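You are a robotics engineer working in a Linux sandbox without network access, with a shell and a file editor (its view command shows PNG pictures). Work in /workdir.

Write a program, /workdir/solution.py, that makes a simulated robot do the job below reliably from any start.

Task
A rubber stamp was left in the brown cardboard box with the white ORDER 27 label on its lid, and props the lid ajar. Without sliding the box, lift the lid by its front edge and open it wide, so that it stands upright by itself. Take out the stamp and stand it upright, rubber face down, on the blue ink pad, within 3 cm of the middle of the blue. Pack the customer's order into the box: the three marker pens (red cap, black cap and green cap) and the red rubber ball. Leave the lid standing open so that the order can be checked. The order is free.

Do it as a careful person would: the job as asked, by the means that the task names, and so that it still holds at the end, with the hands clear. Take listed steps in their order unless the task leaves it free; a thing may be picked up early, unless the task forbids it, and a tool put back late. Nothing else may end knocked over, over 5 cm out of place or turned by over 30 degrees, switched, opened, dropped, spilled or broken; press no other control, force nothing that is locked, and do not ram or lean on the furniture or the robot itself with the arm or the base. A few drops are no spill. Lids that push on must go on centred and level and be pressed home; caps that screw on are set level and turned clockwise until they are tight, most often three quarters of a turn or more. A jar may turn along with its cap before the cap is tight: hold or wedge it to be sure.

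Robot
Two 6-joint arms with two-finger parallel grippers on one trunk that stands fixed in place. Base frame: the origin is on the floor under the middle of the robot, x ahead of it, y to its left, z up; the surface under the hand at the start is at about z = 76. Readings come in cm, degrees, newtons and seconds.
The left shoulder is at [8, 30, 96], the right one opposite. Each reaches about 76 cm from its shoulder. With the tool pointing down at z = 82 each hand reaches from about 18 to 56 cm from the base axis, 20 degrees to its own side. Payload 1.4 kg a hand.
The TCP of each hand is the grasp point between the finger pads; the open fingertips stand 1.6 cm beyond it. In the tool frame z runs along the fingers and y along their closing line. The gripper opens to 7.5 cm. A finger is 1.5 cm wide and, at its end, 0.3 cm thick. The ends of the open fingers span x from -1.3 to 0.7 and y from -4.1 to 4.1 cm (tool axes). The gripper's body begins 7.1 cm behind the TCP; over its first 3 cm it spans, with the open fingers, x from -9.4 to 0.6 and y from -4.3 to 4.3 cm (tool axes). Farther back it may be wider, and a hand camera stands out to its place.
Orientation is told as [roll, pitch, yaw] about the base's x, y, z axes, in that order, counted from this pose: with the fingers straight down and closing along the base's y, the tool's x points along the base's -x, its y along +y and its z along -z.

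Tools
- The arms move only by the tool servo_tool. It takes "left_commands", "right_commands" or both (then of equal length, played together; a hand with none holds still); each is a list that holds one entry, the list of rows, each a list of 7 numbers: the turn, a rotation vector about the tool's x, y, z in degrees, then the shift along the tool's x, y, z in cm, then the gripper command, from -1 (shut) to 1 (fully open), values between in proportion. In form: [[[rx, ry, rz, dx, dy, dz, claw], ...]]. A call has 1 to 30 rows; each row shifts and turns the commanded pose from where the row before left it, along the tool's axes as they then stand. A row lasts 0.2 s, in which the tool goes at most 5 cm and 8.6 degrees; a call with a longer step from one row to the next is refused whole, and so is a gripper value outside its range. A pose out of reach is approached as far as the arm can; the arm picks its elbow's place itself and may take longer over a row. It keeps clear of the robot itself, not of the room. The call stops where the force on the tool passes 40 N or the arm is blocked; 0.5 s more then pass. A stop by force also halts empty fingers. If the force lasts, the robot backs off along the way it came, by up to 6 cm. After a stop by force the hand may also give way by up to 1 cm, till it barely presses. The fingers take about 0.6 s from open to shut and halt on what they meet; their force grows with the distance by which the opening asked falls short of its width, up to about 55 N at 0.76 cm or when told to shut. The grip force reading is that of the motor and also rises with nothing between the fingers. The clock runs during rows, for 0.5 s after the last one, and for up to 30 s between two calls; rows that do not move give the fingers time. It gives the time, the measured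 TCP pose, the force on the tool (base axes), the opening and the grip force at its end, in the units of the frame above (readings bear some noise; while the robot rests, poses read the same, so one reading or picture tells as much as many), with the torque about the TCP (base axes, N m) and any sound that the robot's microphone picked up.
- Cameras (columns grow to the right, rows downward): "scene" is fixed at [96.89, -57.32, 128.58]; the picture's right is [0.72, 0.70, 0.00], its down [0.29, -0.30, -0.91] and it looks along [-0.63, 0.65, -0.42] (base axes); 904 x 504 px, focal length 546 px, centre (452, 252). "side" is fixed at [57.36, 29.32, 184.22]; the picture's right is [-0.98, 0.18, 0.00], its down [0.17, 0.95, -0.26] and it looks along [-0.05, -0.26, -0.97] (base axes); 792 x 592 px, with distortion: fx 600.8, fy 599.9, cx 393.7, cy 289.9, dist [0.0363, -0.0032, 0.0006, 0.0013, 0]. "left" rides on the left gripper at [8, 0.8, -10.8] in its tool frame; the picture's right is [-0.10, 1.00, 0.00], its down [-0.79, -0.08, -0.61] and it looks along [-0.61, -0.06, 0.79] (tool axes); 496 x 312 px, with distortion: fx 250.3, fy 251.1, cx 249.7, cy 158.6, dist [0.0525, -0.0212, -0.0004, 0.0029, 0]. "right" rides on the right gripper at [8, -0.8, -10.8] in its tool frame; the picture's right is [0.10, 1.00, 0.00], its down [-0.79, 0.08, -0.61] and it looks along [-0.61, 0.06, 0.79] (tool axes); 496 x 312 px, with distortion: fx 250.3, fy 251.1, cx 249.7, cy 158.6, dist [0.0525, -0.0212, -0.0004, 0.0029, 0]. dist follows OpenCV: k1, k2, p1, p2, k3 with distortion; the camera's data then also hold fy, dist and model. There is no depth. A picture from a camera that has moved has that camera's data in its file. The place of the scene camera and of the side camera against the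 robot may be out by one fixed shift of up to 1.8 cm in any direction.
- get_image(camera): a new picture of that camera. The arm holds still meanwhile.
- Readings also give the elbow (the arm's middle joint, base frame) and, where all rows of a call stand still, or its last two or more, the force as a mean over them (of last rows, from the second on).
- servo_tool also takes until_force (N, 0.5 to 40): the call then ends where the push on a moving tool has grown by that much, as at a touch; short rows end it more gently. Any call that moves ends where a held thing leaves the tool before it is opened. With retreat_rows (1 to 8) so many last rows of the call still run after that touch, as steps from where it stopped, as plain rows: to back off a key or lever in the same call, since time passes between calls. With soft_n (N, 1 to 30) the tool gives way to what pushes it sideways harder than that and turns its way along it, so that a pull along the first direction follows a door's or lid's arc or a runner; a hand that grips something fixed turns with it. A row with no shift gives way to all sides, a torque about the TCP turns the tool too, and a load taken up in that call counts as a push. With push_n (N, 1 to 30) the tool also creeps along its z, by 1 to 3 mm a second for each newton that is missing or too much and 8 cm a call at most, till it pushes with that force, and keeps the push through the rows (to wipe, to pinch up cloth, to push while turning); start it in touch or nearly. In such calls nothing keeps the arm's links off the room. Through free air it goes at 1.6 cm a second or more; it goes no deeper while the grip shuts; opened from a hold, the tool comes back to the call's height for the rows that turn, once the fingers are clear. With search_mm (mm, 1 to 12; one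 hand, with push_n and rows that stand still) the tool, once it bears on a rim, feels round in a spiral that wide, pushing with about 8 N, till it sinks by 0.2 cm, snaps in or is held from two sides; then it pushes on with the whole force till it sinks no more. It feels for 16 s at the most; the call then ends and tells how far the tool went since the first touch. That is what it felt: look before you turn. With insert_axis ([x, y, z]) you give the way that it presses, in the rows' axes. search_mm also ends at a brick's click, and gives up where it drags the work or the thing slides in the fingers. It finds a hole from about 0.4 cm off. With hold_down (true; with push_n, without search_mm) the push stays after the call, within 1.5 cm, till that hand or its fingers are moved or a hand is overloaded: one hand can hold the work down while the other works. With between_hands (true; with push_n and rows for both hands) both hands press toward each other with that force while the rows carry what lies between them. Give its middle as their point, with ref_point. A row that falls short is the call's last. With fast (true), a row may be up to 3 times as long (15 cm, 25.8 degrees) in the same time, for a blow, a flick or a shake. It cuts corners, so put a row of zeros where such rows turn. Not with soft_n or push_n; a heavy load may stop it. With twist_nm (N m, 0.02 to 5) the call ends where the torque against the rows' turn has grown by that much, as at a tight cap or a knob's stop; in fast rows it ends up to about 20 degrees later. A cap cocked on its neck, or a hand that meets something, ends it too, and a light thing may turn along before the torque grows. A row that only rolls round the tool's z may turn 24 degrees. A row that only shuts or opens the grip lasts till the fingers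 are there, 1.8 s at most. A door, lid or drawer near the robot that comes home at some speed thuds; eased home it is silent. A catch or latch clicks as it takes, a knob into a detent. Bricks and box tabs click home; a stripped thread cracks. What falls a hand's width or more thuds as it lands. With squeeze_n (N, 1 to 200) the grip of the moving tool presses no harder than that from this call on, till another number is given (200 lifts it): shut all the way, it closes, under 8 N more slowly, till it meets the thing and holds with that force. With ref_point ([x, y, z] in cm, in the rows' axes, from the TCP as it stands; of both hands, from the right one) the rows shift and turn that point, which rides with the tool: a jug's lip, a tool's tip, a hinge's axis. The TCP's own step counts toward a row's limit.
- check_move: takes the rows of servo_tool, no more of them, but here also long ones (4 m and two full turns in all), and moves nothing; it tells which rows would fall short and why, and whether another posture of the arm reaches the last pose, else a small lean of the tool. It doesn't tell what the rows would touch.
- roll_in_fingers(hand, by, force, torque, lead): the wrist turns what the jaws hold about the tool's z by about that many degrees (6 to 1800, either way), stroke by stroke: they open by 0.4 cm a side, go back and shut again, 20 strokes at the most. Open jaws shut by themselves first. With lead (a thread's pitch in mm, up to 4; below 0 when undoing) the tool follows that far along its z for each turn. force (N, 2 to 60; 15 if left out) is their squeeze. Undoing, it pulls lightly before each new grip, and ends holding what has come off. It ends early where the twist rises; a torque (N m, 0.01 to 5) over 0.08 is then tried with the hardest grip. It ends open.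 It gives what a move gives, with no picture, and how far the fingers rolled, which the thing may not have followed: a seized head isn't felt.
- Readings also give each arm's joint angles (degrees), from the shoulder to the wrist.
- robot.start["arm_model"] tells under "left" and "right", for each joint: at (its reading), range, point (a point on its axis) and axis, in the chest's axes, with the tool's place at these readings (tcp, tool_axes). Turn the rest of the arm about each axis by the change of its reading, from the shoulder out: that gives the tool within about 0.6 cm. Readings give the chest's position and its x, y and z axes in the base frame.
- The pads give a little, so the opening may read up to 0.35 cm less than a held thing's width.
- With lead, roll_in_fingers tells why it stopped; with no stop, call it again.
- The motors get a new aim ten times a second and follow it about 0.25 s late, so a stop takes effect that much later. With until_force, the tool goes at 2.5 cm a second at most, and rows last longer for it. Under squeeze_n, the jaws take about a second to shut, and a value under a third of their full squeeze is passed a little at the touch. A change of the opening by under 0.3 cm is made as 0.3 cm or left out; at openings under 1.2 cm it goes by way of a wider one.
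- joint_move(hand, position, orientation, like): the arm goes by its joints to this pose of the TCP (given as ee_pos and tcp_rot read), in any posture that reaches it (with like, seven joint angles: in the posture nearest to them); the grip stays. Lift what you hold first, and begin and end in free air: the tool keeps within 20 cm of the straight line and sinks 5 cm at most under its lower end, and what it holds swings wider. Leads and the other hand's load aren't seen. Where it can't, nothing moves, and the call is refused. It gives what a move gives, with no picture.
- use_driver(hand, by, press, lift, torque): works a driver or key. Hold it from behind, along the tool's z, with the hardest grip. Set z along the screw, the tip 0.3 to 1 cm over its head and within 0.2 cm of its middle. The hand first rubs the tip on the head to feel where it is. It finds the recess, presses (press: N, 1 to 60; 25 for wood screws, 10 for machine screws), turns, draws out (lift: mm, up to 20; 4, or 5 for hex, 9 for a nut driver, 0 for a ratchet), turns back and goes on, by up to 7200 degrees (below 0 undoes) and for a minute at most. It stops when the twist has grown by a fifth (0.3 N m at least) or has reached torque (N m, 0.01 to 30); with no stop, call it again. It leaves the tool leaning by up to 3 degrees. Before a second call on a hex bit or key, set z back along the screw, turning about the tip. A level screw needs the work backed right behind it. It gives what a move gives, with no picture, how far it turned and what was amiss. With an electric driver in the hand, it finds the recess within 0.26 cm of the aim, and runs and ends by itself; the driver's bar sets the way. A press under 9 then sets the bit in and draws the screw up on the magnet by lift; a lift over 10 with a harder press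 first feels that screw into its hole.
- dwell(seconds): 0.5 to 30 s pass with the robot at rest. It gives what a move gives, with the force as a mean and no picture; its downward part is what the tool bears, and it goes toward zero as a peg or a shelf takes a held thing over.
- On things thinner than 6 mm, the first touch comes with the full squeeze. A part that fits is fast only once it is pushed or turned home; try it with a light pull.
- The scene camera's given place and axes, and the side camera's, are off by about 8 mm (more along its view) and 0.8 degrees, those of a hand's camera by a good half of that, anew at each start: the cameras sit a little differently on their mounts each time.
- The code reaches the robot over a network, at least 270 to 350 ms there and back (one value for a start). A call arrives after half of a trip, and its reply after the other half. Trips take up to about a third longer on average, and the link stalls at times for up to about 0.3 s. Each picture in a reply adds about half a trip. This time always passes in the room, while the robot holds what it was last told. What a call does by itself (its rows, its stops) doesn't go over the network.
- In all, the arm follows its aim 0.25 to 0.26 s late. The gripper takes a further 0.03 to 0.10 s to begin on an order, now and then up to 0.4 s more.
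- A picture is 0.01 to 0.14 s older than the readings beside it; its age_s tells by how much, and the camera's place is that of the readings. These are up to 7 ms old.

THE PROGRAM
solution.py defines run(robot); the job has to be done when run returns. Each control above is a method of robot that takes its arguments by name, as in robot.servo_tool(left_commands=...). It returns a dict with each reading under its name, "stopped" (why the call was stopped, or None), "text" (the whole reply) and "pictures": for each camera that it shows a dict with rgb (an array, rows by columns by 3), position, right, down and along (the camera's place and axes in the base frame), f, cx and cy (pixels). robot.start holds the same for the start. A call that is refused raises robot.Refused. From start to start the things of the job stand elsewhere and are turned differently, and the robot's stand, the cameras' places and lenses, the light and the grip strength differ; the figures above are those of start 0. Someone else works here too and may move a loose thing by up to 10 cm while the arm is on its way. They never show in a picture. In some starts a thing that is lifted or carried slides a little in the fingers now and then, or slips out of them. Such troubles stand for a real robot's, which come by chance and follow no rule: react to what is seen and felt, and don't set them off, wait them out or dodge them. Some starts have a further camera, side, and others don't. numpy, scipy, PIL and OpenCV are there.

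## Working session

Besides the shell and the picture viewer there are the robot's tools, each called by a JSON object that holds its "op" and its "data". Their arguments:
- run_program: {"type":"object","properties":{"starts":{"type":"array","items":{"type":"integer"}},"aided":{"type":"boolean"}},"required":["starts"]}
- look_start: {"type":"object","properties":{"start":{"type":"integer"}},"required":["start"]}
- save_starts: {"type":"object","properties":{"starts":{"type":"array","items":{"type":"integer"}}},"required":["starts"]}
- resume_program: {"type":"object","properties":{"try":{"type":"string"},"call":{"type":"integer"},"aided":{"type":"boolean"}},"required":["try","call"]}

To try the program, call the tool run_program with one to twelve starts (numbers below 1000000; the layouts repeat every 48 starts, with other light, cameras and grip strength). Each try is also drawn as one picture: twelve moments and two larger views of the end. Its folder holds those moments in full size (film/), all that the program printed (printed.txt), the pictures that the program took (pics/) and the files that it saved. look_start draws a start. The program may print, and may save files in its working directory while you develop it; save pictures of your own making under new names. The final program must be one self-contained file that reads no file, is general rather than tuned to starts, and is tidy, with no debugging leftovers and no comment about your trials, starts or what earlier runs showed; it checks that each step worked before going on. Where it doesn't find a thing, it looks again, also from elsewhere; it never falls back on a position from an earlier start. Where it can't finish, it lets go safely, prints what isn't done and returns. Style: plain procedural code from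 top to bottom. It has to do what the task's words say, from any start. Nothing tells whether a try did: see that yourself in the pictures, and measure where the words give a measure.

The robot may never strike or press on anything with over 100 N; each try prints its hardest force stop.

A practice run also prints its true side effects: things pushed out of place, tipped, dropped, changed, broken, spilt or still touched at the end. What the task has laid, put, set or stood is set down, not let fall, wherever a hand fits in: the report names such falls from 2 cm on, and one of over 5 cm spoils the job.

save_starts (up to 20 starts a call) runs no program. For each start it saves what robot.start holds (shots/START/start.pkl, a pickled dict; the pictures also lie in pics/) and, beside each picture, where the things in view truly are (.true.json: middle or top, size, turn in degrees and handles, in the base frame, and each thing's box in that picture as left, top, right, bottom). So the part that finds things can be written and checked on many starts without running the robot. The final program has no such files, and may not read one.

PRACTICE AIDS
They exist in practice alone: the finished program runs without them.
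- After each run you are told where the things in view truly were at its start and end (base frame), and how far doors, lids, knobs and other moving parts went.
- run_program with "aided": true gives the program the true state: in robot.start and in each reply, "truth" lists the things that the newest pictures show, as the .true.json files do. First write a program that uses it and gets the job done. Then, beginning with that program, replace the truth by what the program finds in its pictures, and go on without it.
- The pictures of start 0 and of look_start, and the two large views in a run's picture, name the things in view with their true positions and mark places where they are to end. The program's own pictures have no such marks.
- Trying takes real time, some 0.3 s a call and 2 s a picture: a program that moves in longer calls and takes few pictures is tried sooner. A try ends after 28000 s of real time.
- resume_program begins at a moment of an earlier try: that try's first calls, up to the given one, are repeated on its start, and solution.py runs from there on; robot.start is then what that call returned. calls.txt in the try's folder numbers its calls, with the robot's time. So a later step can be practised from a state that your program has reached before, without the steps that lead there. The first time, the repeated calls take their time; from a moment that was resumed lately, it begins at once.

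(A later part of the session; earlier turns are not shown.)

```bash
cd /workdir; sed -n 1160,1660p solution.py
```

```text
def box_blocks():
    return tray_blocks() + [block(S['box'] @ hinge(S['lid']), [-12.2, 0, 3.2], [12.2, LID_SKIRT - 0.3, 3.0])]


def thing_blocks(name, T):
    """Packed things count as a little thinner, since a finger may brush them."""
    if name == 'stamp':
        return [block(T, [0, 0, 0], [0, 0, 0], 1.55), block(T, [0, 0, -2.5], [0, 0, 1.5], 1.0),
                block(T, [0, 0, -5.3], [3.1, 1.6, 0.9])]
    if name == 'pad':
        return [block(T, [0, 0, -0.6], [5.5, 3.6, 0.75])]
    brush = S['brush'] * in_tray(T[:3, 3])
    length, radius = (0, 2.25) if name == 'ball' else (5.9, 0.95)
    return [block(T, [0, 0, 0], [length, 0, 0], radius - brush)]


def scene_blocks(*without):
    """The box, the loose things, and walls round the part of the bench that is known to be free."""
    B = S['box']
    if B is None:
        return []
    y = np.array([(inv(B) @ T)[1, 3] for T in S['things'].values()])
    free = np.r_[apply(inv(B), S['free'])[:, 1], -21, 21]
    low, high = np.r_[free - 14, y - 9].min(), np.r_[free, y].max() + 18
    walls = [block(B, [0, low - 20, 30], [33, 20, 30]), block(B, [0, high + 20, 30], [22, 20, 30]),
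             block(B, [30, 0, 6], [20, 60, 6])]
    loose = [b for name, T in S['things'].items() if name not in without for b in thing_blocks(name, T)]
    return walls + box_blocks() + loose


def load_of(hand):
    """What the hand holds, as balls in the tool frame."""
    if S[hand]['holds'] is None:
        return None
    balls = SHAPES[S[hand]['holds']]['balls']
    return np.c_[apply(inv(S[hand]['grip']), balls[:, :3]), balls[:, 3]]


# ---------------------------------------------------------------- opening the lid
# The open gripper lies on its side. Its lower finger lifts the front edge, then presses the inside of the lid
# back to the stop, from where the fold springs back to about upright.

LID_RAISED, LIFTED, LID_UPRIGHT, LID_WELL_BACK = 55.0, 68.0, 82.0, 89.0
LID_INSIDE = np.array([-20.3, 0.0, 6.4])
UNDER_EDGE = 1.2


def finger_pose(B, heading, tilt, roll, point, depth):
    """Tool pose with the inner face of the lower finger at a point of the box frame, depth cm from its tip."""
    R = B[:3, :3] @ tool_axes(heading, tilt, roll)
    return pose(R, apply(B, point) - R @ [0.0, -np.sign(R[2, 1]) * OPEN / 2, 1.6 - depth])


def hook_pose(B, hook, angle, depth, drop=0.0):
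    along, *axes = hook
    return finger_pose(B, *axes, apply(hinge(angle), LID_EDGE + [0, along, 0]) - drop * UP, depth)


def push_pose(B, hook, angle):
    along, *axes = hook
    return finger_pose(B, *axes, apply(hinge(angle), LID_INSIDE + [0, along, 0]), 0.0)


def hook_depth(angle):
    """The tray's wall leaves the fingertip little room until it is above it; after a miss it goes a little deeper."""
    return np.interp(angle, [14, 25, 68], [0.9, 1.6, 2.3]) + 0.15 * min(S['misses']['lid'], 3)


def lift_path(B, hook, first, last, step):
    angles = np.linspace(first, last, int(np.ceil((last - first) / step)) + 1)
    return np.array([hook_pose(B, hook, a, hook_depth(a)) for a in angles])


def plan_hook(angle):
    """The hand, the way of hooking and the way of pushing that open the lid widest with room to spare."""
    B, plans, loose = S['box'], [], [b for name, T in S['things'].items() for b in thing_blocks(name, T)]
    for hand, along, roll in itertools.product(SIDE, (-7.5, -4, 0, 4, 7.5), (-90, 90)):
        hooks, pushes = [], []
        for heading, tilt in itertools.product((-20, -10, 0, 10, 20), (68, 72, 76)):
            hook = along, heading, tilt, roll
            approach = [hook_pose(B, hook, angle, -5, -0.5), hook_pose(B, hook, angle, 0, UNDER_EDGE)]
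            path = np.concatenate([approach, lift_path(B, hook, angle, LIFTED, 15)])
            room, clear = slack(hand, path).min(), clearance(hand, path[:2], OPEN, loose).min()
            if room > 2 and clear > 0.3:
                hooks.append((min(room, 10) / 4 + 2 * min(clear, 1.5) - abs(heading) / 8 - abs(tilt - 76) / 5, hook))
        for heading, tilt in itertools.product((-20, -10, 0, 10, 20), (76, 82, 88, 94)) if hooks else ():
            push, angles = (along, heading, tilt, roll), np.arange(76, LID_WIDE + 0.1)
            reached = angles[slack(hand, np.array([push_pose(B, push, a) for a in angles])) > 2]
            if len(reached):
                pushes.append((reached.max() - abs(heading) / 30 - abs(tilt - 80) / 30, push, reached.max()))
        if pushes:
            plans.append((max(hooks)[0] + max(pushes)[0] - abs(along) / 6, hand, max(hooks)[1]) + max(pushes)[1:])
    if not plans:
        raise Trouble('the front edge of the lid is out of reach')
    return max(plans)[1:]


def lid_angle(cams, low=0, high=100):
    """The lid's angle that the pictures support best."""
    angles = np.arange(low, high, 0.5)
    T, evidence = np.array([S['box'] @ hinge(a) for a in angles]), 0
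    for cam in cams:
        screens = tray_blocks() + [b for hand in SIDE if hand != cam['hand'] for b in arm_blocks(hand)]
        _, share, marked, colour = judge(cam, SHAPES['lid'], T, 0.4, screens)
        evidence = evidence + share * (marked - 0.5) + 0.3 * colour
    return angles[np.convolve(evidence, [1, 2, 1], 'same').argmax()]


def box_from_close(hand, angle):
    """The box as this hand's camera finds it from where the hand is now."""
    cam = look(hand)
    fit = fit_box(cam, S['box'], box_wire(angle, 0.4), 0.7, 1.2)
    if fit is None or fit['share'] < 0.62 or fit['count'] < 50:
        raise Trouble('the box is not where it was')
    return cam['T'] @ inv(fit['T']) @ S['box']


def hook_and_lift(hand, hook, angle):
    """Get the lower finger under the front edge and raise it; returns the box frame as seen from close."""
    B = S['box']
    travel(hand, hook_pose(B, hook, angle, -5, -0.5))
    for depth in (-1.4, hook_depth(angle) - 0.4):
        if angle < 20:
            B = box_from_close(hand, angle)
        goal = hook_pose(B, hook, angle, depth, UNDER_EDGE)
        rebase(hand)
        must(glide(hand, goal, 0.5))
        settle(hand, goal, (0.6, 0.8, 0.6), 3)
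    creep(hand, hook_pose(B, hook, angle, hook_depth(angle), UNDER_EDGE), B[:3, 0])
    if angle < 14:
        must(follow(hand, lift_path(B, hook, angle - 1.5, 20, 1.0)))
        risen = lid_angle([look(hand)], 3, 26)
        if risen < 15:
            S['misses']['lid'] += 1
            glide(hand, hook_pose(B, hook, 20, -5))
            raise Trouble('the finger has missed the edge of the lid')
        angle = 22
    must(follow(hand, lift_path(B, hook, angle - 2, LIFTED, 2.0)))
    return B


def swing_lid():
    hand, hook, push, widest = plan_hook(S['lid'])
    set_fingers(hand, OPEN)
    B = hook_and_lift(hand, hook, S['lid'])
    must(glide(hand, push_pose(B, push, LIFTED), 0.8))
    must(follow(hand, [push_pose(B, push, a) for a in np.linspace(LIFTED, widest, int(widest - LIFTED) // 2 + 2)]))
    wait(2)
    S['lid'] = widest - 12
    must(glide(hand, push_pose(B, push, max(widest - 16, LIFTED)), 0.5))
    must(glide(hand, shifted(aimed(hand), -13 * B[:3, 0])))
    return hand


def nudge_path(hand, along, heading, tilt):
    """Tool poses in which the shut fingertips meet the edge of the raised lid and take it back as far as they reach."""
    B, angles = S['box'], np.arange(LID_WIDE, min(S['lid'] - 7, 86), -2.0)[::-1]
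    R = B[:3, :3] @ tool_axes(heading, tilt, 0)
    path = pose(R, [apply(B @ hinge(a), LID_EDGE + [0, along, 0]) - R @ [-0.7, 0, 1.5] for a in angles])
    path = np.concatenate([shifted(path[:1], -5 * B[:3, 0]), path])
    return path[np.minimum.accumulate(slack(hand, path)) > 0]


def nudge_lid():
    """Push a lid that has not stayed well back by its edge, which is nearer than its inside."""
    def merit(way):
        path, (hand, along, heading, tilt) = nudge_path(*way), way
        room = slack(hand, path).min(initial=8)
        return 6 * len(path) + room / 2 - abs(along) / 3 - abs(heading) / 10 - abs(tilt - 80) / 10
    way = max(itertools.product(SIDE, (-8.5, -4, 0, 4, 8.5), (-20, -10, 0, 10, 20), (80, 88, 96)), key=merit)
    hand, path = way[0], nudge_path(*way)
    if len(path) < 4:
        raise Trouble('the edge of the raised lid is out of reach')
    park(other(hand))
    set_fingers(hand, 0, squeeze_n=20)
    travel(hand, path[0])
    must(glide(hand, path[1], 0.8))
    settle(hand, path[1], 0.3, 2)
    must(follow(hand, path[2:]))
    wait(2)
    must(glide(hand, path[0], 0.8))
    return hand


def check_lid(hand):
    """Measure the lid's angle with the fixed cameras and a hand camera."""
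    B = S['box']
    points = np.vstack([apply(B @ hinge(a), SHAPES['lid']['outline'][::4, :3]) for a in (S['lid'], 45)])
    S['lid'] = lid_angle([view(hand, apply(B, [-7, 0, 16]), points, (34, 48))] + [look(name) for name in S['fixed']])


def leave_lid(hand):
    """Draw a hand that is within the lid's swing straight back out of it."""
    wait(1)
    x, y, z = (inv(S['box']) @ where(hand))[:3, 3]
    if abs(y) < LID_SKIRT + 3 and np.hypot(x, z) < 29:
        rebase(hand)
        glide(hand, shifted(where(hand), -min(x + np.sqrt(29 ** 2 - z ** 2), 20) * S['box'][:3, 0]), 0.8)


def open_lid():
    nudges = 0
    for _ in range(7):
        step = swing_lid if S['lid'] < LID_RAISED else nudge_lid
        nudges += step is nudge_lid
        if not attempt(lambda: check_lid(step())):
            for hand in SIDE:
                attempt(leave_lid, hand)
            recover()
            relocate_box()
        if S['lid'] >= (LID_WELL_BACK if nudges < 2 else LID_UPRIGHT):
            return
    if S['lid'] < 75:
        raise Trouble('the lid does not stay open')


# ---------------------------------------------------------------- planning where to grasp and where to set down

# The point of the tool frame that goes to the thing's middle, the openings to choose from, the widths of a good grip
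# and the squeeze.
GRIPS = {'ball': ((-0.1, 0, 0.5), (7.0, 6.0), (3.6, 4.9), 22), 'stamp': ((-0.1, 0, 0.3), (6.0,), (1.0, 3.4), 40)}
GRIPS.update({name: ((-0.1, 0, 1.05), (4.4, 3.2), (1.2, 2.3), 30) for name in PENS})
FINGERTIPS, LET_GO = ((0.7, 0, 1.65), (-0.6, 0, 1.65)), 1.4
PEN_LANES, BALL_LANES = (2.3, -1.2, -4.7), (6.6, 7.0)


def above_ground(T, opening, ground, gap=0.25):
    """Raise tool poses just as far as the fingertips need."""
    tips = [(x, y, z) for x, z in ((0.7, 1.65), (-0.6, 1.65), (-3.4, -1.7))
            for y in (-opening / 2 - 0.3, opening / 2 + 0.3)]
    rise = np.maximum(ground + gap - apply(T, tips)[..., 2].min(-1), 0)
    return shifted(T, rise[..., None] * UP), rise


def lift_height(P):
    return np.where(in_tray(P), TRAY_WALL + 2.0, 4.5)


def backed(T, distance):
    return shifted(T, -distance * T[..., :3, 2])


def stand_off(T):
    """From where the hand camera has a last good look at a thing and its neighbours."""
    return shifted(backed(T, 7), 2 * UP)


def posture_cost(hand, T, ends):
    """Cost of tool poses by their lean and by how near they and the ends of their ways are to the joint limits."""
    room = np.min([slack(hand, stop) for stop in [T] + ends], 0)
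    lean = np.degrees(np.arccos(np.clip(-T[:, 2, 2], -1, 1))) / 30 + np.abs(T[:, 2, 1]) * 8
    return np.where(room > 2, np.maximum(14 - room, 0) / 5 + lean + np.abs(joints(hand, T)[:, 5]) / 150, np.inf)


def crowding_cost(gap, least=0.35, wanted=1.8):
    return np.where(gap > least, 3 * np.maximum(wanted - gap, 0) ** 1.5, np.inf)


def arm_gap(hand, T, ends, opening, blocks):
    stops = [T] + [shifted(T, (end - T)[:, :3, 3] * part) for end in ends for part in (0.3, 0.65, 1)]
    return np.min([clearance(hand, stop, opening, blocks, landing=True) for stop in stops], 0)


def toppled(name, T):
    return name == 'stamp' and T[2, 2] < 0.7


def grasp_options(hand, name, T, count=5000):
    """Tool poses that grasp a thing at T, their openings and their costs."""
    point, openings, _, _ = GRIPS[name]
    heading, middle = PICK.uniform(0, 360, count), np.tile(T[:3, 3], (count, 1))
    shift = PICK.choice([0, 0, -1.5, 1.5, -3], count) * (name in PENS)
    skew = PICK.normal(0, 18, count).clip(-35, 35) * toppled(name, T)
    if name in PENS or toppled(name, T):
        axis = T[:3, 0] if name in PENS else T[:3, 2]
        heading = np.degrees(np.arctan2(axis[1], axis[0])) + 180 * PICK.integers(2, size=count) + skew
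        middle += shift[:, None] * axis
    lean = PICK.normal(0, 9, (count, 1)).clip(-22, 22) * rot(heading[:, None] * UP)[:, :, 0]
    R = rot(lean) @ tool_axes(heading, PICK.uniform(-42, 68, count), 0)
    options, blocks = [], scene_blocks(name) + robot_blocks(hand, True)
    for rank, opening in enumerate(openings):
        G, rise = above_ground(pose(R, middle - R @ point), opening, support(T[:3, 3]))
        ends = [stand_off(G), shifted(G, lift_height(T[:3, 3]) * UP)]
        cost = posture_cost(hand, G, ends) + np.where(rise < 0.55, 3 * rise, np.inf)
        cost = cost + np.abs(shift) / 2 + np.abs(skew) / 8 + rank
        ok = np.flatnonzero(np.isfinite(cost))[:500]
        if len(ok):
            cost = cost[ok] + crowding_cost(arm_gap(hand, G[ok], [end[ok] for end in ends], opening, blocks))
            options += [option for option in zip(G[ok], itertools.repeat(opening), cost) if np.isfinite(option[2])]
    return options


def relay_spots(count):
    """Places on the open bench between the things that are known to stand on it, and their costs."""
    corners = apply(S['box'], [[x, y, 0] for x in (TRAY_FRONT, 0) for y in (-TRAY_HALF, TRAY_HALF)])
    hull = cv2.convexHull(np.vstack([corners] + S['bench'])[:, :2].astype(np.float32))
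    P = np.c_[PICK.uniform(25, 60, count), PICK.uniform(-16, 16, count), np.zeros(count)]
    inside = np.array([cv2.pointPolygonTest(hull, tuple(p[:2]), True) for p in P])
    far = np.max([np.linalg.norm((P - arm_root(hand))[:, :2], axis=1) for hand in SIDE], 0)
    return P, np.where((inside > 0) & ~in_tray(P, -3), np.maximum(far - 44, 0) / 4 + np.maximum(4 - inside, 0), np.inf)


def tray_spots(name, count):
    """Places and turns in the tray, and their costs: the ball keeps to its side, the pens to three lanes beside it."""
    B, stray = S['box'], PICK.random(count) < 0.3
    side = np.sign(apply(inv(B), S['things'].get('ball', np.eye(4))[:3, 3])[1] + 1e-6)
    lanes = np.array(PEN_LANES if name in PENS else BALL_LANES)
    y = np.where(stray, PICK.uniform(-8.5, 8.5, count), PICK.choice(lanes, count) + PICK.normal(0, 0.2, count))
    turn = PICK.normal(0, np.where(stray, 35, 6))
    astray = np.abs(y[:, None] - lanes).min(1)
    cost = np.minimum(3 * astray + (turn / 7) ** 2, 12) if name in PENS else np.minimum(6 * astray, 20)
    P = apply(B, np.c_[PICK.uniform(TRAY_FRONT + 2, -4, count), side * y, np.zeros(count)])
    spin = 180 * PICK.integers(2, size=count) if name in PENS else PICK.uniform(0, 360, count)
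    return P, yaw_of(B) + turn + spin, cost


def targets_for(name, goal, T, count, dip):
    """Poses in which a thing may be set down in the tray, on the pad or on the bench, and their costs.

    A pen may go down with one end first, by up to dip degrees. A toppled stamp may be laid down again,
    best with its knob towards the robot, from where it can be stood up."""
    if goal == 'tray':
        P, yaw, cost = tray_spots(name, count)
    elif goal == 'pad':
        turn = PICK.normal(0, 30, count)
        P, cost = np.tile(S['things']['pad'][:3, 3], (count, 1)), (np.abs(turn) / 25) ** 2
        yaw = yaw_of(S['things']['pad']) + turn + 180 * PICK.integers(2, size=count)
    else:
        (P, cost), yaw = relay_spots(count), PICK.uniform(0, 360, count)
    turns, heights = (np.array(part) for part in zip(*SHAPES[name]['rests'][:3]))
    rest = PICK.integers(len(heights), size=count) * (goal == 'bench' and toppled(name, T))
    pitch = PICK.uniform(-dip, dip, count) * (PICK.random(count) < 0.5) * (name in PENS)
    R = rot(yaw[:, None] * UP) @ turns[rest]
    if name in PENS:
        roll = PICK.normal(np.degrees(np.arctan2(T[2, 1], T[2, 2])), 14, count)
        R = R @ rot(pitch[:, None] * [0, 1, 0]) @ rot(roll[:, None] * [1, 0, 0])
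    elif name == 'ball':
        R = R @ rot(PICK.normal(0, 22, (count, 3))) @ T[:3, :3]
    else:
        R = R @ rot(180 * PICK.integers(2, size=(count, 1)) * UP)
        cost = cost + (rest > 0) * (12 + 10 * R[:, 0, 2])
    P[:, 2] = support(P) + heights[rest] + 5.85 * np.abs(np.sin(np.radians(pitch)))
    targets, balls = pose(R, P), SHAPES[name]['balls']
    gap = gap_to(scene_blocks(name, goal), apply(targets, balls[:, :3]), balls[:, 3])
    front = gap_to(tray_blocks()[:1], apply(targets, balls[:, :3]), balls[:, 3])
    crowding = {'tray': crowding_cost(gap, 0.7, 1.5) + crowding_cost(front, 1.2, 2.8) / 2,
                'bench': crowding_cost(gap, 1.5, 4) / 3, 'pad': 0}
    cost = cost + np.abs(pitch) / 2 + crowding[goal]
    return targets[np.isfinite(cost)], cost[np.isfinite(cost)]


def placings(hand, name, goal, T, grips, costs, opening):
    """Ways to set down a thing, now at T, with one of the grips, cheapest first: cost, grip, tool pose, target."""
    targets, target_costs = targets_for(name, goal, T, *((20000, 10) if S[hand]['holds'] else (2500, 0)))
    if not len(targets) or not len(grips):
        return []
    pairs = PICK.permutation(len(grips) * len(targets))[:40000]
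    i, j = pairs % len(grips), pairs // len(grips)
    tool, rise = above_ground(targets[j] @ grips[i], opening, support(targets[j, :3, 3]), 0.2)
    over = shifted(tool, lift_height(tool[:, :3, 3])[:, None] * UP)
    cost = costs[i] + target_costs[j] + posture_cost(hand, tool, [over]) + np.where(rise < 1.0, 2 * rise, np.inf)
    cost += np.abs(joints(hand, tool) - joints(hand, T @ grips)[i]).max(1) / 60
    ranked = np.argsort(cost)[:np.isfinite(cost).sum()]
    ok = np.r_[ranked[:600], ranked[600::len(ranked) // 1000 + 1]]
    if not len(ok):
        return []
    blocks = scene_blocks(name) + robot_blocks(hand, True)
    cost = cost[ok] + crowding_cost(arm_gap(hand, tool[ok], [over[ok]], opening, blocks), 0.5)
    return [(cost[k], i[ok[k]], tool[ok[k]], targets[j[ok[k]]]) for k in np.argsort(cost)[:40] if np.isfinite(cost[k])]


def carries(hand, name, goal, T):
    """Ways for one hand to bring a thing from T to the goal, cheapest first."""
    options = grasp_options(hand, name, T)
    if not options:
        return []
    grasps, openings, costs = (np.array(part) for part in zip(*options))
    found = placings(hand, name, goal, T, inv(T) @ grasps, costs, sum(GRIPS[name][2]) / 2 + LET_GO + 0.2)
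    return [{'cost': cost, 'hand': hand, 'goal': goal, 'grasp': grasps[i], 'opening': openings[i], 'target': target}
            for cost, i, _, target in found]


def plan_move(name):
    """The cheapest way to bring a thing to its goal, if need be by setting it down for the other hand first."""
    T, goal = S['things'][name], 'pad' if name == 'stamp' else 'tray'
    for brush in (0.5, 1.1):
        S['brush'] = brush
        plans = [plan for hand in SIDE for plan in carries(hand, name, goal, T)[:1]]
        if min([plan['cost'] for plan in plans], default=np.inf) > 10:
            for first in [plan for hand in SIDE for plan in carries(hand, name, 'bench', T)[:40:8]]:
                for second in [plan for hand in SIDE for plan in carries(hand, name, goal, first['target'])[:1]]:
                    plans.append(dict(first, cost=first['cost'] + second['cost'] + (7 if name == 'ball' else 3)))
        if plans:
            break
    else:
        raise Trouble('no way to bring the %s to the %s' % (name, goal))
    return min(plans, key=lambda plan: plan['cost'])


# ---------------------------------------------------------------- looking round

def nearest_hand(P):
    return min(SIDE, key=lambda hand: np.linalg.norm(P - arm_root(hand)))


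def view(hand, target, points, distances=(24, 36), variety=0):
    """A picture of the points from as steep as can be, taken with this hand; variety asks for another side."""
    far = max(0.0, np.linalg.norm((target - arm_root(hand))[:2]) - 60)
    T, shown = viewpoints(hand, target, points, (distances[0] + far / 2, distances[1] + far))
    if not len(T):
        return look(hand)
    eyes = (T @ eye(hand))[:, :3, 3]
    sight = unit(eyes - target)
    way = np.abs(joints(hand, T) - read_joints(hand)).max(1)
    merit = 100 * shown + 45 * sight[:, 2] + 25 * variety * sight[:, 1] - way / 8
    best = max(np.argsort(-merit)[:80], key=lambda k: merit[k] - 100 * screened(box_blocks(), eyes[k], points).mean())
    if width(hand) < OPEN - 0.3:
        set_fingers(hand, OPEN)
    if not attempt(travel, hand, T[best]):
        recover()
    return look(hand)


def outline_of(name):
    return apply(S['things'][name], SHAPES[name]['outline'][:, :3])


def track(cam, name, share):
    """A known thing's pose in this picture, or None. A flat view tells little about distance, so that is kept."""
    last = S['things'][name]
    sight = unit((last - cam['T'])[:3, 3])
    trust, away = min(1.6 * sight[2] ** 2, 1.0), unit(sight * [1, 1, 0])
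    T = find(cam, name, last[:3, 3], 2.5, share)
    if T is None:
        return find(cam, name, last[:3, 3], 13, 0.7) if trust > 0.5 else None
    farther = (T - last)[:3, 3] @ away
    if abs(farther) > 2.5 or abs(T[2, 2] - last[2, 2]) > 0.5 and name == 'stamp':
        return T if trust > 0.5 else None
    if name == 'stamp' and trust < 0.5:
        T = pose(last[:3, :3], T[:3, 3])
    return shifted(T, (trust - 1) * farther * away)


def refresh(cam, wanted, names=None):
    """Update the things that this picture shows at or near their places; returns whether it shows the wanted one."""
    shown = []
    for name in names or list(S['things']):
        last = S['things'][name]
        sight = cam['T'][:3, 3] - last[:3, 3]
        close = np.linalg.norm(sight) < 70 * unit(sight)[2]
        if name == wanted or (close and in_view(cam, project(cam, outline_of(name))).mean() > 0.7):
            T = track(cam, name, 0.4 if name == wanted else 0.7)
            if T is not None and gone_from(name, T, last) < 2.5:
                S['bench'].append(T[:3, 3])
            if T is not None and (name != 'pad' or name == wanted or gone_from(name, T, last) > 1.5):
                S['things'][name] = T
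                shown.append(name)
    return wanted in shown


def discover(cam, names, centre, reach):
    for name in names:
        T = None if name in S['things'] else find(cam, name, centre, reach, 0.65)
        if T is not None:
            S['things'][name] = T


def confirm(name, hand=None, sides=(0, 2, -2, 0)):
    """Look at a thing from close by, and forget it if it is not there. A new place must show in two views."""
    P = S['things'][name][:3, 3]
    for turn, variety in enumerate(sides):
        hand = hand if hand and turn < 2 else nearest_hand(P)
        park(other(hand))
        cam = view(hand, P, np.vstack([ring(P, 8), outline_of(name)]), variety=variety)
        if refresh(cam, name):
            last, P = P, S['things'][name][:3, 3]
            if np.linalg.norm((P - last)[:2]) < 3.5:
                return True
    S['empty'].setdefault(name, []).append(P)
    del S['things'][name]
    return False


def within_reach(P):
    return np.linalg.norm((P - arm_root(nearest_hand(P)))[:2]) < 76


def survey(names):
    """Find things that are not known: in the open tray, then with the fixed cameras, then by going over the bench."""
    def missing():
        return [name for name in names if name not in S['things']]

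    def scan(x, y, radius, reach, variety):
        P = apply(S['box'], [x, y, 1])
        if missing() and (S['lid'] > LID_RAISED or not in_tray(P)):
            hand = nearest_hand(P)
            park(other(hand))
            discover(view(hand, P, ring(P, radius), (28, 40), -SIDE[hand] * variety), missing(), P, reach)
    for variety in (0, 1):
```

```bash
cd /workdir; sed -n 1660,2100p solution.py
```

```text
    for variety in (0, 1):
        scan(TRAY_FRONT / 2, 0, 9, 13, variety)
        for camera_name in sorted(S['fixed'], reverse=True) if missing() else ():
            park_both()
            cam = look(camera_name)
            for name in missing():
                discover(cam, [name], apply(S['box'], [-15, 10, 0]), 60)
                if name in S['things'] and not within_reach(S['things'][name][:3, 3]):
                    del S['things'][name]
        for x, y in ((-24, -20), (-26, 24), (-24, 48), (-32, 0), (-6, 26), (-6, -22), (-4, 50), (-22, 64)):
            scan(x, y, 13, 28, variety)
    return missing()


def tray_in(cam, reach, marked=0.84):
    """The box frame from the open tray in a picture, searched within reach of its last place, or None."""
    shape, screens = SHAPES['tray'], screens_for(cam)[len(tray_blocks()):]
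    middle, steps = pose(np.eye(3), [TRAY_FRONT / 2, 0, 0]), np.arange(-reach, reach + 0.1, 0.75)
    turns = np.linspace(-2 * reach, 2 * reach, int(reach) + 1)
    T = slid(S['box'] @ middle)(np.array(list(itertools.product(steps, steps, turns)))) @ inv(middle)
    best = T[scores(cam, shape, T, 0.55, screens).argmax()]
    T, verdict = sharpen(cam, shape, lambda x: slid(best @ middle)(x) @ inv(middle), (0.4, 0.4, 1.5), screens)
    return T if verdict[1] > (0.5 if reach else 0.25) and verdict[2] > marked else None


def box_shift(B):
    corners = [[x, y, 0] for x in (TRAY_FRONT, 0) for y in (-TRAY_HALF, TRAY_HALF)]
    return np.linalg.norm(apply(B, corners) - apply(S['box'], corners), axis=1).max()


def move_box(B):
    """Note a new place of the box and of what is in it."""
    for name, T in S['things'].items():
        if in_tray(T[:3, 3]):
            S['things'][name] = B @ inv(S['box']) @ T
    S['box'] = B


def follow_tray():
    """Note a new place of the tray if the fixed cameras clearly show one; returns whether they did."""
    cams = []
    for name in sorted(S['fixed'], reverse=True):
        cams.append(look(name))
        B = tray_in(cams[-1], 0, 0.74)
        if B is not None and box_shift(B) < 1.8:
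            return False
    for cam in cams:
        B = tray_in(cam, 12)
        if B is not None and box_shift(B) > 2:
            move_box(B)
            return True
    return False


def lidded_box_in(cam):
    """The box frame from the nearly shut box in a picture, or None."""
    fit, B = spot_box(cam)
    if fit is None:
        return None
    B = cam['T'] @ inv(fit['T']) @ B
    middle = apply(B @ hinge(LID_AJAR), LABEL_MIDDLE)
    sight = middle - cam['T'][:3, 3]
    shift = sight * (S['box'][2, 3] - B[2, 3]) / sight[2]
    return level(*(B[:3, 3] + shift)[:2], yaw_of(B), S['box'][2, 3])


def relocate_box():
    """Find the box and the angle of its lid afresh."""
    def pictures():
        for name in sorted(S['fixed'], reverse=True):
            yield look(name)
        for variety in (0, 1, -1):
            middle = apply(S['box'], [-14, 0, 5])
            yield view(nearest_hand(middle), middle, ring(middle, 17), (34, 48), variety)
    park_both()
    for cam in pictures():
        B = lidded_box_in(cam) if S['lid'] < 60 else None
        if B is not None:
            S['box'], S['lid'] = B, LID_AJAR
            if cam['hand']:
                return
        else:
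            B = tray_in(cam, 12)
            if B is not None:
                S['box'] = B
                return check_lid(nearest_hand(B[:3, 3]))
    raise Trouble('the box is not to be seen')


# ---------------------------------------------------------------- picking up and setting down

def gone_from(name, A, B):
    """How far the ends of a thing lie apart in two poses."""
    ends = [[0, 0, 0]] + [[0, 0, -KNOB_HEIGHT]] * (name == 'stamp') + [[6, 0, 0], [-6, 0, 0]] * (name in PENS)
    return np.linalg.norm(apply(A, ends) - apply(B, ends), axis=1).max()


def grasp_moved(name, grasp, A, B):
    """The grasp, planned for a thing at A, carried over to the thing at B."""
    if name in PENS:
        return B @ inv(A) @ grasp
    return shifted(grasp, B[:3, 3] - A[:3, 3])


def reach_for(name):
    """Bring a hand round a thing, following it with the hand camera; returns the plan.

    If the thing seems to have moved, it is looked at from above. Where that shows it in its old place,
    the next approach takes only small corrections from its close pictures."""
    def anything_moved():
        return any(gone_from(n, T, S['things'].get(n, T)) > 1.5 for n, T in planned_for.items()
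                   if n == name or np.linalg.norm((S['things'].get(n, T) - plan['grasp'])[:3, 3]) < 14)

    def grasp():
        return grasp_moved(name, plan['grasp'], planned_for[name], S['things'][name])

    def look_from_above():
        if not confirm(name, hand):
            raise Trouble('the %s is not where it was' % name)

    def still_there():
        seen = refresh(look(hand), name)
        if false_alarm and anything_moved():
            S['things'].update(planned_for)
        return false_alarm or (seen and not anything_moved())
    seen_by, false_alarm = nearest_hand(S['things'][name][:3, 3]), False
    for _ in range(6):
        plan, planned_for = plan_move(name), dict(S['things'])
        hand = plan['hand']
        if hand != seen_by:
            seen_by = hand
            look_from_above()
            if anything_moved():
                continue
        park(other(hand))
        if width(hand) < OPEN - 0.3:
            set_fingers(hand, OPEN)
        travel(hand, stand_off(grasp()))
        if still_there():
            must(glide(hand, backed(grasp(), 3.2), 0.9, opening=plan['opening']))
            settle(hand, backed(grasp(), 3.2), 0.4, 2)
            if still_there():
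                must(glide(hand, grasp(), 0.6))
                settle(hand, grasp(), (0.5, 0.5, 0.4 if name in PENS else 0.25), 3)
                return plan
            must(glide(hand, stand_off(plan['grasp'])))
        look_from_above()
        false_alarm = gone_from(name, planned_for[name], S['things'][name]) < 1.5
    raise Trouble('the %s cannot be got between the fingers' % name)


def holding(hand, name):
    return GRIPS[name][2][0] < width(hand) < GRIPS[name][2][1]


def centred(name, G):
    """A thing's pose in the tool frame once the fingers have closed on it."""
    G = shifted(G, [0, -G[1, 3], 0])
    if name in PENS:
        G[:3, :3] = rot(np.degrees(np.cross(G[:3, 0], unit(G[:3, 0] * [1, 0, 1])))) @ G[:3, :3]
    return G


def pick_up(hand, name):
    """For a pen the fingertips go right down to the surface, and after a miss a little more firmly."""
    arm, T = S[hand], S['things'][name]
    if name in PENS:
        gap = apply(where(hand), FINGERTIPS)[:, 2].min() - support(T[:3, 3])
        must(glide(hand, shifted(aimed(hand), -(max(gap, 0) + 0.1 + 0.4 * min(S['misses'][name], 2)) * UP), 0.4))
    set_fingers(hand, 0, squeeze_n=GRIPS[name][3])
    if not holding(hand, name):
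        S['misses'][name] += 1
        raise Trouble('the fingers have missed the %s' % name)
    arm['holds'], arm['grip'] = name, inv(centred(name, inv(where(hand)) @ T))
    del S['things'][name]
    rebase(hand)
    must(glide(hand, shifted(aimed(hand), lift_height(T[:3, 3]) * UP), 0.8))


def check_grip(hand, cam):
    """See how the thing now sits between the fingers; returns whether it has slid."""
    arm, name = S[hand], S[hand]['holds']
    if not holding(hand, name):
        raise Trouble('the %s has slipped out of the fingers' % name)
    tool, pivot = where(hand), pose(np.eye(3), GRIPS[name][0])
    turns = [0] if name == 'ball' else range(-42, 43, 3)
    x = np.array(list(itertools.product(np.arange(-12, 13) / 5, np.arange(-6, 10) / 5, turns)))
    T = tool @ pivot @ pose(rot(x[:, 2:] * [0, 1, 0]), x[:, [0, 0, 1]] * [1, 0, 1]) @ inv(pivot) @ inv(arm['grip'])
    score, *verdict = judge(cam, SHAPES[name], T, 0.22, [])
    size = np.linalg.norm(x * [1, 1, 0.08], axis=1)
    best, verdict = np.argmax(score - 0.1 * size), np.transpose([score] + verdict)
    if score[best] < score[size.argmin()] + (0.35 if name in PENS else 0.2) or not convincing(verdict[best], 0.35, 0.8):
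        return False
    arm['grip'] = inv(T[best]) @ tool
    return True


def follow_pad(cam):
    """Note a new place of the pad if this picture or a fixed camera shows one; returns whether it did."""
    last = S['things']['pad']
    if find(cam, 'pad', last[:3, 3], 1, 0.25) is not None:
        return False
    for name in sorted(S['fixed'], reverse=True):
        T = find(look(name), 'pad', last[:3, 3], 13, 0.5)
        if T is not None:
            moved = gone_from('pad', T, last) > 1.5
            S['things']['pad'] = T if moved else last
            return moved
    return False


def underside(hand, T):
    """Height of the lowest point of the load at a tool pose."""
    balls = load_of(hand)
    return (apply(T, balls[:, :3])[:, 2] - balls[:, 3]).min()


def touch_down(hand):
    """Go on down in small steps until the tool no longer follows, because its load is borne."""
    for _ in range(5):
        height = where(hand)[2, 3]
        must(glide(hand, shifted(aimed(hand), -0.4 * UP), 0.4))
        if height - where(hand)[2, 3] < 0.15:
            return


def put_down(hand, goal):
    """Carry what the hand holds to the goal, or to the bench if its grip does not allow that, and let go."""
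    arm, name = S[hand], S[hand]['holds']
    check_grip(hand, look(hand))
    for _ in range(5):
        for place in (goal, 'bench'):
            ways = placings(hand, name, place, where(hand) @ inv(arm['grip']), arm['grip'][None], np.zeros(1),
                            width(hand) + LET_GO + 0.2)
            if ways:
                break
        else:
            raise Trouble('no place to set down the %s' % name)
        tool, target = ways[0][2:]
        over = shifted(tool, lift_height(target[:3, 3]) * UP)
        travel(hand, over, 2.0)
        cam = look(hand)
        if not (check_grip(hand, cam) or (place == 'tray' and follow_tray()) or (place == 'pad' and follow_pad(cam))):
            break
    ground = support(target[:3, 3])
    tool = above_ground(shifted(tool, (ground + 0.1 - underside(hand, tool)) * UP), width(hand), ground, 0.15)[0]
    must(glide(hand, shifted(tool, UP), 0.7))
    settle(hand, shifted(tool, UP), (0.45, 0.45, 0.25), 3)
    must(glide(hand, tool, 0.3))
    if name == 'stamp':
        touch_down(hand)
    let_go(hand)
    height = ground + SHAPES[name]['rests'][0][1]
    S['things'][name] = target if name == 'stamp' else level(*target[:2, 3], yaw_of(target), height)
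    must(glide(hand, over, 0.7))
    return place


def let_go(hand):
    set_fingers(hand, min(width(hand) + LET_GO, OPEN))
    wait(0.5)
    S[hand]['holds'] = None


def back_off(hand):
    """After a step has failed: set down what is still held, get clear and park."""
    name = S[hand]['holds']
    wait(0.5)
    rebase(hand)
    if name is not None and holding(hand, name):
        if not attempt(put_down, hand, 'bench') and S[hand]['holds'] and holding(hand, name):
            lower_load(hand)
    S[hand]['holds'] = None
    if width(hand) < 4:
        set_fingers(hand, width(hand) + LET_GO)
    T = where(hand)
    ways = [end for end in (backed(T, 7), stand_off(T), shifted(T, 7 * UP)) if slack(hand, end) > 0]
    if ways and clearance(hand, T, width(hand), scene_blocks()) < 3:
        room = [clearance(hand, line(T, end), width(hand), scene_blocks()).clip(None, 2).mean() for end in ways]
        glide(hand, ways[np.argmax(room)], 0.8)


def recover():
    """Bring both hands empty to their parking places, as far as that can be done."""
    for hand in SIDE:
        attempt(back_off, hand)
    if not attempt(park_both):
        for hand in SIDE:
            attempt(rise_and_park, hand)


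def rise_and_park(hand):
    for lift in ((12, 4), (6, 10), (2, 14)):
        T = raised(hand, where(hand), *lift)
        if T is not None and where(hand)[2, 3] < TABLE + 30 and attempt(glide, hand, T):
            break
    park(hand)


def lower_load(hand):
    """Set the load down right where it is."""
    T = where(hand)
    drop = underside(hand, T) - support(T[:3, 3])
    follow(hand, line(T, shifted(T, -drop * UP), 0.5), until_force=12)
    let_go(hand)


def bring(name):
    """Move a thing to its goal or a step nearer to it, and look at where it has come to rest."""
    park_both()
    plan = reach_for(name)
    pick_up(plan['hand'], name)
    put_down(plan['hand'], plan['goal'])
    confirm(name)


# ---------------------------------------------------------------- the job

def take_over(robot):
    start = robot.start
    S.clear()
    S.update(robot=robot, reply=start, box=None, lid=LID_AJAR, misses=dict.fromkeys(SHAPES, 0), brush=0.5,
             things={}, empty={}, casts={}, bench=[],
             free=[np.array(start[hand + '_ee_pos'], float) for hand in SIDE],
             fixed={name: np.zeros(6) for name in start['pictures'] if name not in SIDE})
    for hand in SIDE:
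        cam = camera(start['pictures'][hand])
        S[hand] = {'offset': np.zeros(6), 'base': np.zeros(3), 'opening': OPEN, 'holds': None,
                   'lens': cam, 'pictures': [cam['rgb']]}
        S[hand]['seat'] = inv(read_tool(start, hand)) @ cam['T']
        rebase(hand, 0.0)
        fit_mount(hand)


def measure_up():
    """Find the box and calibrate arms and cameras on it; it must stand still meanwhile."""
    S['views'] = []
    find_box()
    park_both()
    for hand in ('left', 'right'):
        calibrate(hand)
        park(hand)
    for name in sorted({cam['name'] for cam, _, _ in S['views']} - set(SIDE)):
        B = lidded_box_in(look(name))
        if B is not None and box_shift(B) > 2:
            raise Trouble('the box has been moved')


def prepare():
    for _ in range(3):
        if attempt(measure_up):
            survey(('pad',) + ORDER)
            return
        recover()
    raise Trouble('the box cannot be measured')


def done(name):
    """Whether a thing, as last seen, is where it belongs."""
    T = S['things'].get(name)
    if T is None or (name == 'stamp' and 'pad' not in S['things']):
        return False
    if name == 'stamp':
        return T[2, 2] > 0.9 and np.linalg.norm((T - S['things']['pad'])[:2, 3]) < 2.0
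    return in_tray(outline_of(name), -0.5).all()


def locate(name):
    """Find a thing and make sure of it from close by."""
    for _ in range(4):
        if survey([name]):
            break
        if confirm(name):
            return
    raise Trouble('the %s is not to be seen' % name)


def see_to(name):
    if name == 'stamp':
        locate('pad')
    locate(name)
    if not done(name):
        bring(name)


def move_things(failures):
    for _ in range(35):
        left = [name for name in failures if not done(name) and failures[name] < 7]
        if not left:
            return
        name = min(left, key=lambda name: failures[name] // 2)
        if not attempt(see_to, name):
            failures[name] += 1
            recover()


def inspect():
    """Look over the finished work once more, and at the stamp from a new side."""
    follow_tray()
    if 'pad' in S['things']:
        confirm('pad')
    if 'stamp' in S['things']:
        confirm('stamp', sides=(2, -2, 0, 0))
    middle = apply(S['box'], [TRAY_FRONT / 2, 0, 1])
    hand = nearest_hand(middle)
    park(other(hand))
    cam = view(hand, middle, ring(middle, 9))
    for name in ORDER:
        if name in S['things'] and not refresh(cam, name, [name]):
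            confirm(name)
    check_lid(hand)


def left_undone():
    jobs = {'open the lid wide': S['lid'] >= LID_UPRIGHT, 'stand the stamp on the pad': done('stamp')}
    jobs.update({'pack the ' + name: done(name) for name in ORDER})
    return [job for job, finished in jobs.items() if not finished]


def do_job():
    prepare()
    failures = dict.fromkeys(('stamp',) + ORDER, 0)
    for _ in range(3):
        if S['lid'] < LID_UPRIGHT:
            open_lid()
        move_things(failures)
        if not attempt(inspect):
            recover()
        elif not left_undone():
            return


def run(robot):
    take_over(robot)
    attempt(do_job)
    recover()
    undone = left_undone()
    if undone:
        print('Not done:', ', '.join(undone))
    else:
        print('The lid stands open, the stamp is on the pad and the order is packed.')
```

{"op": "run_program", "data": {"starts": [156,157,158,159,160,161,162,163,164,165,166,167]}}

```text
start 156: the program ran to its end; ended at 626 s after 235 calls; force stops 0; side effects: none; picture: runs/033_start156/film.png
truly, at the start (base frame, cm): box lid middle [55.3, -10.0, 82.3], turned to 7.7 degrees (shut 0.0, open 98.0); ink pad top [38.3, 39.9, 77.4], turned 133.0 degrees; marker pen middle [37.0, 12.0, 76.9], turned 0.0 degrees; marker pen middle [47.0, 14.0, 76.9], turned -115.0 degrees; marker pen middle [41.0, -30.0, 76.9], turned 0.0 degrees; rubber ball middle [36.4, 22.7, 78.2], turned -23.0 degrees; ink pad middle [35.7, 37.4, 76.8], turned 133.0 degrees; lid right flap middle [57.8, 25.9, 76.1], turned to 0.0 degrees (shut 73.0, open 0.0); lid right flap middle [58.3, 25.4, 76.3], turned to 0.0 degrees (shut 73.0, open 0.0); lid right back tab middle [58.4, 40.2, 76.3], turned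 to 0.0 degrees (shut 88.0, open 0.0); order box middle [54.9, -10.0, 78.9], turned 0.0 degrees; lid right corner tab middle [57.7, 12.3, 76.1], turned to 0.0 degrees (shut 85.0, open 0.0); lid right corner tab middle [58.3, 11.8, 76.3], turned to 0.0 degrees (shut 85.0, open 0.0); tray right flap middle [59.0, 56.0, 76.3], turned to -0.0 degrees (shut 90.0, open 0.0); takeaway box middle [41.6, -64.4, 91.8], turned 177.0 degrees; tray right flap middle [58.8, 56.5, 76.1], turned to 0.0 degrees (shut 90.0, open 0.0)
truly, at the end (base frame, cm): box lid middle [72.7, -10.0, 87.6], turned to 96.5 degrees (shut 0.0, open 98.0); rubber stamp middle [38.4, 40.0, 81.3], turned -45.0 degrees; ink pad top [38.3, 39.9, 77.4], turned 133.0 degrees; marker pen middle [53.1, -14.7, 77.1], turned -2.0 degrees; order box tray top [55.0, -10.0, 76.2], turned 0.0 degrees; marker pen middle [53.1, -10.8, 77.1], turned -180.0 degrees; marker pen middle [55.8, -8.0, 77.1], turned 1.0 degrees; rubber ball middle [51.9, -3.8, 78.4], turned -36.0 degrees; ink pad middle [35.7, 37.4, 76.8], turned 133.0 degrees; box lid middle [41.9, -64.4, 93.6], turned to -0.0 degrees (shut 0.0, open 98.0); box lid middle [42.1, -65.3, 100.1], turned to -0.0 degrees (shut 0.0, open 98.0); takeaway box middle [41.6, -64.4, 91.8], turned 177.0 degrees; takeaway box middle [41.7, -65.3, 98.2], turned 176.0 degrees; box lid middle [42.0, -65.3, 87.2], turned to -0.0 degrees (shut 0.0, open 98.0); box lid middle [41.6, -63.4, 112.9], turned to -0.0 degrees (shut 0.0, open 98.0); box lid middle [41.8, -65.8, 106.5], turned to -0.0 degrees (shut 0.0, open 98.0)
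truly, parts that move: box lid turns from 0 (shut) to 98 (open) degrees: 7.7 at the start, 7.7 to 97.2 on the way, 96.5 at the end; lid right flap turns from 73 (shut) to 0 (open) degrees: 0 at the start, 0 to 0 on the way, 0 at the end; lid right flap turns from 73 (shut) to 0 (open) degrees: 0 at the start, 0 to 0 on the way, 0 at the end; lid right back tab turns from 88 (shut) to 0 (open) degrees: 0 at the start, 0 to 0 on the way, 0 at the end; lid right corner tab turns from 85 (shut) to 0 (open) degrees: 0 at the start, 0 to 0 on the way, 0 at the end; lid right corner tab turns from 85 (shut) to 0 (open) degrees: 0 at the start, 0 to 0 on the way, 0 at the end; tray right flap turns from 90 (shut) to 0 (open) degrees: -0 at the start, -0 to -0 on the way, -0 at the end; tray right flap turns from 90 (shut) to 0 (open) degrees: 0 at the start, 0 to 0 on the way, 0 at the end
Setback: a move was stopped: stopped in row 5 (right hand): the held thing left the tool; the commanded pose is now the measured one
The lid stands open, the stamp is on the pad and the order is packed.

start 157: the program ran to its end; ended at 617 s after 222 calls; force stops 0; side effects: none; picture: runs/033_start157/film.png
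truly, at the start (base frame, cm): box lid middle [60.3, -5.0, 82.3], turned to 7.7 degrees (shut 0.0, open 98.0); ink pad top [47.3, 37.6, 77.4], turned -90.0 degrees; marker pen middle [42.0, 17.0, 76.9], turned 0.0 degrees; marker pen middle [52.0, 19.0, 76.9], turned -115.0 degrees; marker pen middle [46.0, -25.0, 76.9], turned 0.0 degrees; rubber ball middle [37.2, 30.5, 78.2], turned 25.0 degrees; ink pad middle [50.9, 37.6, 76.8], turned -90.0 degrees; lid right flap middle [62.8, 30.9, 76.1], turned to 0.0 degrees (shut 73.0, open 0.0); lid right flap middle [63.3, 30.4, 76.3], turned to 0.0 degrees (shut 73.0, open 0.0); lid right corner tab middle [62.7, 17.3, 76.1], turned to 0.0 degrees (shut 85.0, open 0.0); lid right corner tab middle [63.3, 16.8, 76.3], turned to 0.0 degrees (shut 85.0, open 0.0); box lid middle [46.9, -59.4, 93.6], turned to -0.0 degrees (shut 0.0, open 98.0); lid right back tab middle [63.4, 45.2, 76.3], turned to 0.0 degrees (shut 88.0, open 0.0); box lid middle [47.0, -60.3, 87.2], turned to -0.0 degrees (shut 0.0, open 98.0); box lid middle [47.2, -59.6, 80.8], turned to -0.0 degrees (shut 0.0, open 98.0); takeaway box middle [46.8, -59.6, 78.9], turned 176.0 degrees
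truly, at the end (base frame, cm): box lid middle [78.0, -5.0, 87.5], turned to 97.5 degrees (shut 0.0, open 98.0); rubber stamp middle [47.7, 37.7, 81.3], turned -89.0 degrees; ink pad top [47.3, 37.6, 77.4], turned -90.0 degrees; marker pen middle [58.4, -6.6, 77.1], turned 0.0 degrees; marker pen middle [57.2, -2.8, 77.1], turned 179.0 degrees; marker pen middle [58.5, -10.4, 77.1], turned 3.0 degrees; rubber ball middle [57.4, 2.1, 78.4], turned -10.0 degrees; ink pad middle [50.9, 37.6, 76.8], turned -90.0 degrees; box lid middle [46.9, -59.4, 93.6], turned to -0.0 degrees (shut 0.0, open 98.0); box lid middle [47.1, -60.3, 100.1], turned to -0.0 degrees (shut 0.0, open 98.0); box lid middle [47.0, -60.3, 87.2], turned to -0.0 degrees (shut 0.0, open 98.0); box lid middle [46.8, -60.8, 106.5], turned to -0.0 degrees (shut 0.0, open 98.0); box lid middle [46.6, -58.4, 112.9], turned to -0.0 degrees (shut 0.0, open 98.0); box lid middle [47.2, -59.6, 80.8], turned to -0.0 degrees (shut 0.0, open 98.0); takeaway box middle [46.4, -57.7, 117.5], turned 177.0 degrees; box lid middle [46.8, -57.7, 119.4], turned to -0.0 degrees (shut 0.0, open 98.0)
truly, parts that move: box lid turns from 0 (shut) to 98 (open) degrees: 7.7 at the start, 7.7 to 7.7 on the way, 7.7 at the end; lid right flap turns from 73 (shut) to 0 (open) degrees: 0 at the start, 0 to 0 on the way, 0 at the end; lid right flap turns from 73 (shut) to 0 (open) degrees: 0 at the start, 0 to 0 on the way, 0 at the end; lid right corner tab turns from 85 (shut) to 0 (open) degrees: 0 at the start, 0 to 0 on the way, 0 at the end; lid right corner tab turns from 85 (shut) to 0 (open) degrees: 0 at the start, 0 to 0 on the way, 0 at the end; box lid turns from 0 (shut) to 98 (open) degrees: -0 at the start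, -0 to -0 on the way, -0 at the end; lid right back tab turns from 88 (shut) to 0 (open) degrees: 0 at the start, 0 to 0 on the way, 0 at the end; box lid turns from 0 (shut) to 98 (open) degrees: -0 at the start, -0 to -0 on the way, -0 at the end
The lid stands open, the stamp is on the pad and the order is packed.

start 158: the program ran to its end; ended at 770 s after 278 calls; force stops 0; side effects: none; picture: runs/033_start158/film.png
truly, at the start (base frame, cm): box lid middle [65.3, -15.0, 82.3], turned to 7.7 degrees (shut 0.0, open 98.0); ink pad top [55.4, 25.5, 77.4], turned -13.0 degrees; marker pen middle [47.0, 7.0, 76.9], turned 0.0 degrees; marker pen middle [57.0, 9.0, 76.9], turned -115.0 degrees; marker pen middle [51.0, -35.0, 76.9], turned 0.0 degrees; rubber ball middle [40.7, 29.3, 78.2], turned 97.0 degrees; ink pad middle [56.2, 29.0, 76.8], turned -13.0 degrees; order box middle [64.9, -15.0, 78.9], turned 0.0 degrees; lid right back tab middle [68.1, 35.7, 76.1], turned to 0.0 degrees (shut 88.0, open 0.0); lid right back tab middle [68.4, 35.2, 76.3], turned to 0.0 degrees (shut 88.0, open 0.0); lid right flap middle [67.8, 20.9, 76.1], turned to 0.0 degrees (shut 73.0, open 0.0); lid right flap middle [68.3, 20.4, 76.3], turned to 0.0 degrees (shut 73.0, open 0.0); tray right flap middle [69.0, 51.0, 76.3], turned to -0.0 degrees (shut 90.0, open 0.0); lid right corner tab middle [67.7, 7.3, 76.1], turned to 0.0 degrees (shut 85.0, open 0.0); tray right flap middle [68.8, 51.5, 76.1], turned to 0.0 degrees (shut 90.0, open 0.0); lid right corner tab middle [68.3, 6.8, 76.3], turned to 0.0 degrees (shut 85.0, open 0.0)
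truly, at the end (base frame, cm): box lid middle [81.0, -15.0, 88.3], turned to 88.4 degrees (shut 0.0, open 98.0); rubber stamp middle [55.8, 25.7, 81.3], turned -4.0 degrees; ink pad top [55.4, 25.5, 77.4], turned -13.0 degrees; marker pen middle [62.3, -20.0, 77.1], turned 0.0 degrees; order box tray top [65.0, -15.0, 76.2], turned 0.0 degrees; marker pen middle [64.1, -12.5, 77.1], turned 178.0 degrees; marker pen middle [62.1, -16.3, 77.1], turned 0.0 degrees; rubber ball middle [60.7, -8.7, 78.4], turned 46.0 degrees; ink pad middle [56.2, 29.0, 76.8], turned -13.0 degrees; order box middle [65.0, -15.0, 78.9], turned 0.0 degrees; box lid middle [51.9, -69.4, 93.6], turned to -0.0 degrees (shut 0.0, open 98.0); box lid middle [52.1, -70.3, 100.1], turned to -0.0 degrees (shut 0.0, open 98.0); takeaway box middle [51.3, -68.4, 111.1], turned 176.0 degrees
truly, parts that move: box lid turns from 0 (shut) to 98 (open) degrees: 7.7 at the start, 7.7 to 93.8 on the way, 88.4 at the end; lid right back tab turns from 88 (shut) to 0 (open) degrees: 0 at the start, 0 to 0 on the way, 0 at the end; lid right back tab turns from 88 (shut) to 0 (open) degrees: 0 at the start, 0 to 0 on the way, 0 at the end; lid right flap turns from 73 (shut) to 0 (open) degrees: 0 at the start, 0 to 0 on the way, 0 at the end; lid right flap turns from 73 (shut) to 0 (open) degrees: 0 at the start, 0 to 0 on the way, 0 at the end; tray right flap turns from 90 (shut) to 0 (open) degrees: -0 at the start, -0 to -0 on the way, -0 at the end; lid right corner tab turns from 85 (shut) to 0 (open) degrees: 0 at the start, 0 to 0 on the way, 0 at the end; tray right flap turns from 90 (shut) to 0 (open) degrees: 0 at the start, 0 to 0 on the way, 0 at the end
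Setback: a pose is out of reach of the right arm
Setback: a pose is out of reach of the right arm
The lid stands open, the stamp is on the pad and the order is packed.

start 159: the program ran to its end; ended at 600 s after 226 calls; force stops 0; side effects: none; picture: runs/033_start159/film.png
truly, at the start (base frame, cm): box lid middle [60.3, -10.0, 82.3], turned to 7.7 degrees (shut 0.0, open 98.0); ink pad top [38.0, 34.5, 77.4], turned -68.0 degrees; marker pen middle [42.0, 12.0, 76.9], turned 0.0 degrees; marker pen middle [52.0, 14.0, 76.9], turned -115.0 degrees; marker pen middle [46.0, -30.0, 76.9], turned 0.0 degrees; rubber ball middle [42.0, 23.2, 78.2], turned 73.0 degrees; ink pad middle [41.4, 35.9, 76.8], turned -68.0 degrees; lid right flap middle [62.8, 25.9, 76.1], turned to 0.0 degrees (shut 73.0, open 0.0); lid right flap middle [63.3, 25.4, 76.3], turned to 0.0 degrees (shut 73.0, open 0.0); lid right back tab middle [63.4, 40.2, 76.3], turned to 0.0 degrees (shut 88.0, open 0.0); order box middle [59.9, -10.0, 78.9], turned 0.0 degrees; lid right corner tab middle [62.7, 12.3, 76.1], turned to 0.0 degrees (shut 85.0, open 0.0); lid right corner tab middle [63.3, 11.8, 76.3], turned to 0.0 degrees (shut 85.0, open 0.0); box lid middle [46.9, -64.4, 93.6], turned to -0.0 degrees (shut 0.0, open 98.0); box lid middle [47.0, -65.3, 87.2], turned to -0.0 degrees (shut 0.0, open 98.0); box lid middle [47.2, -64.6, 80.8], turned to -0.0 degrees (shut 0.0, open 98.0)
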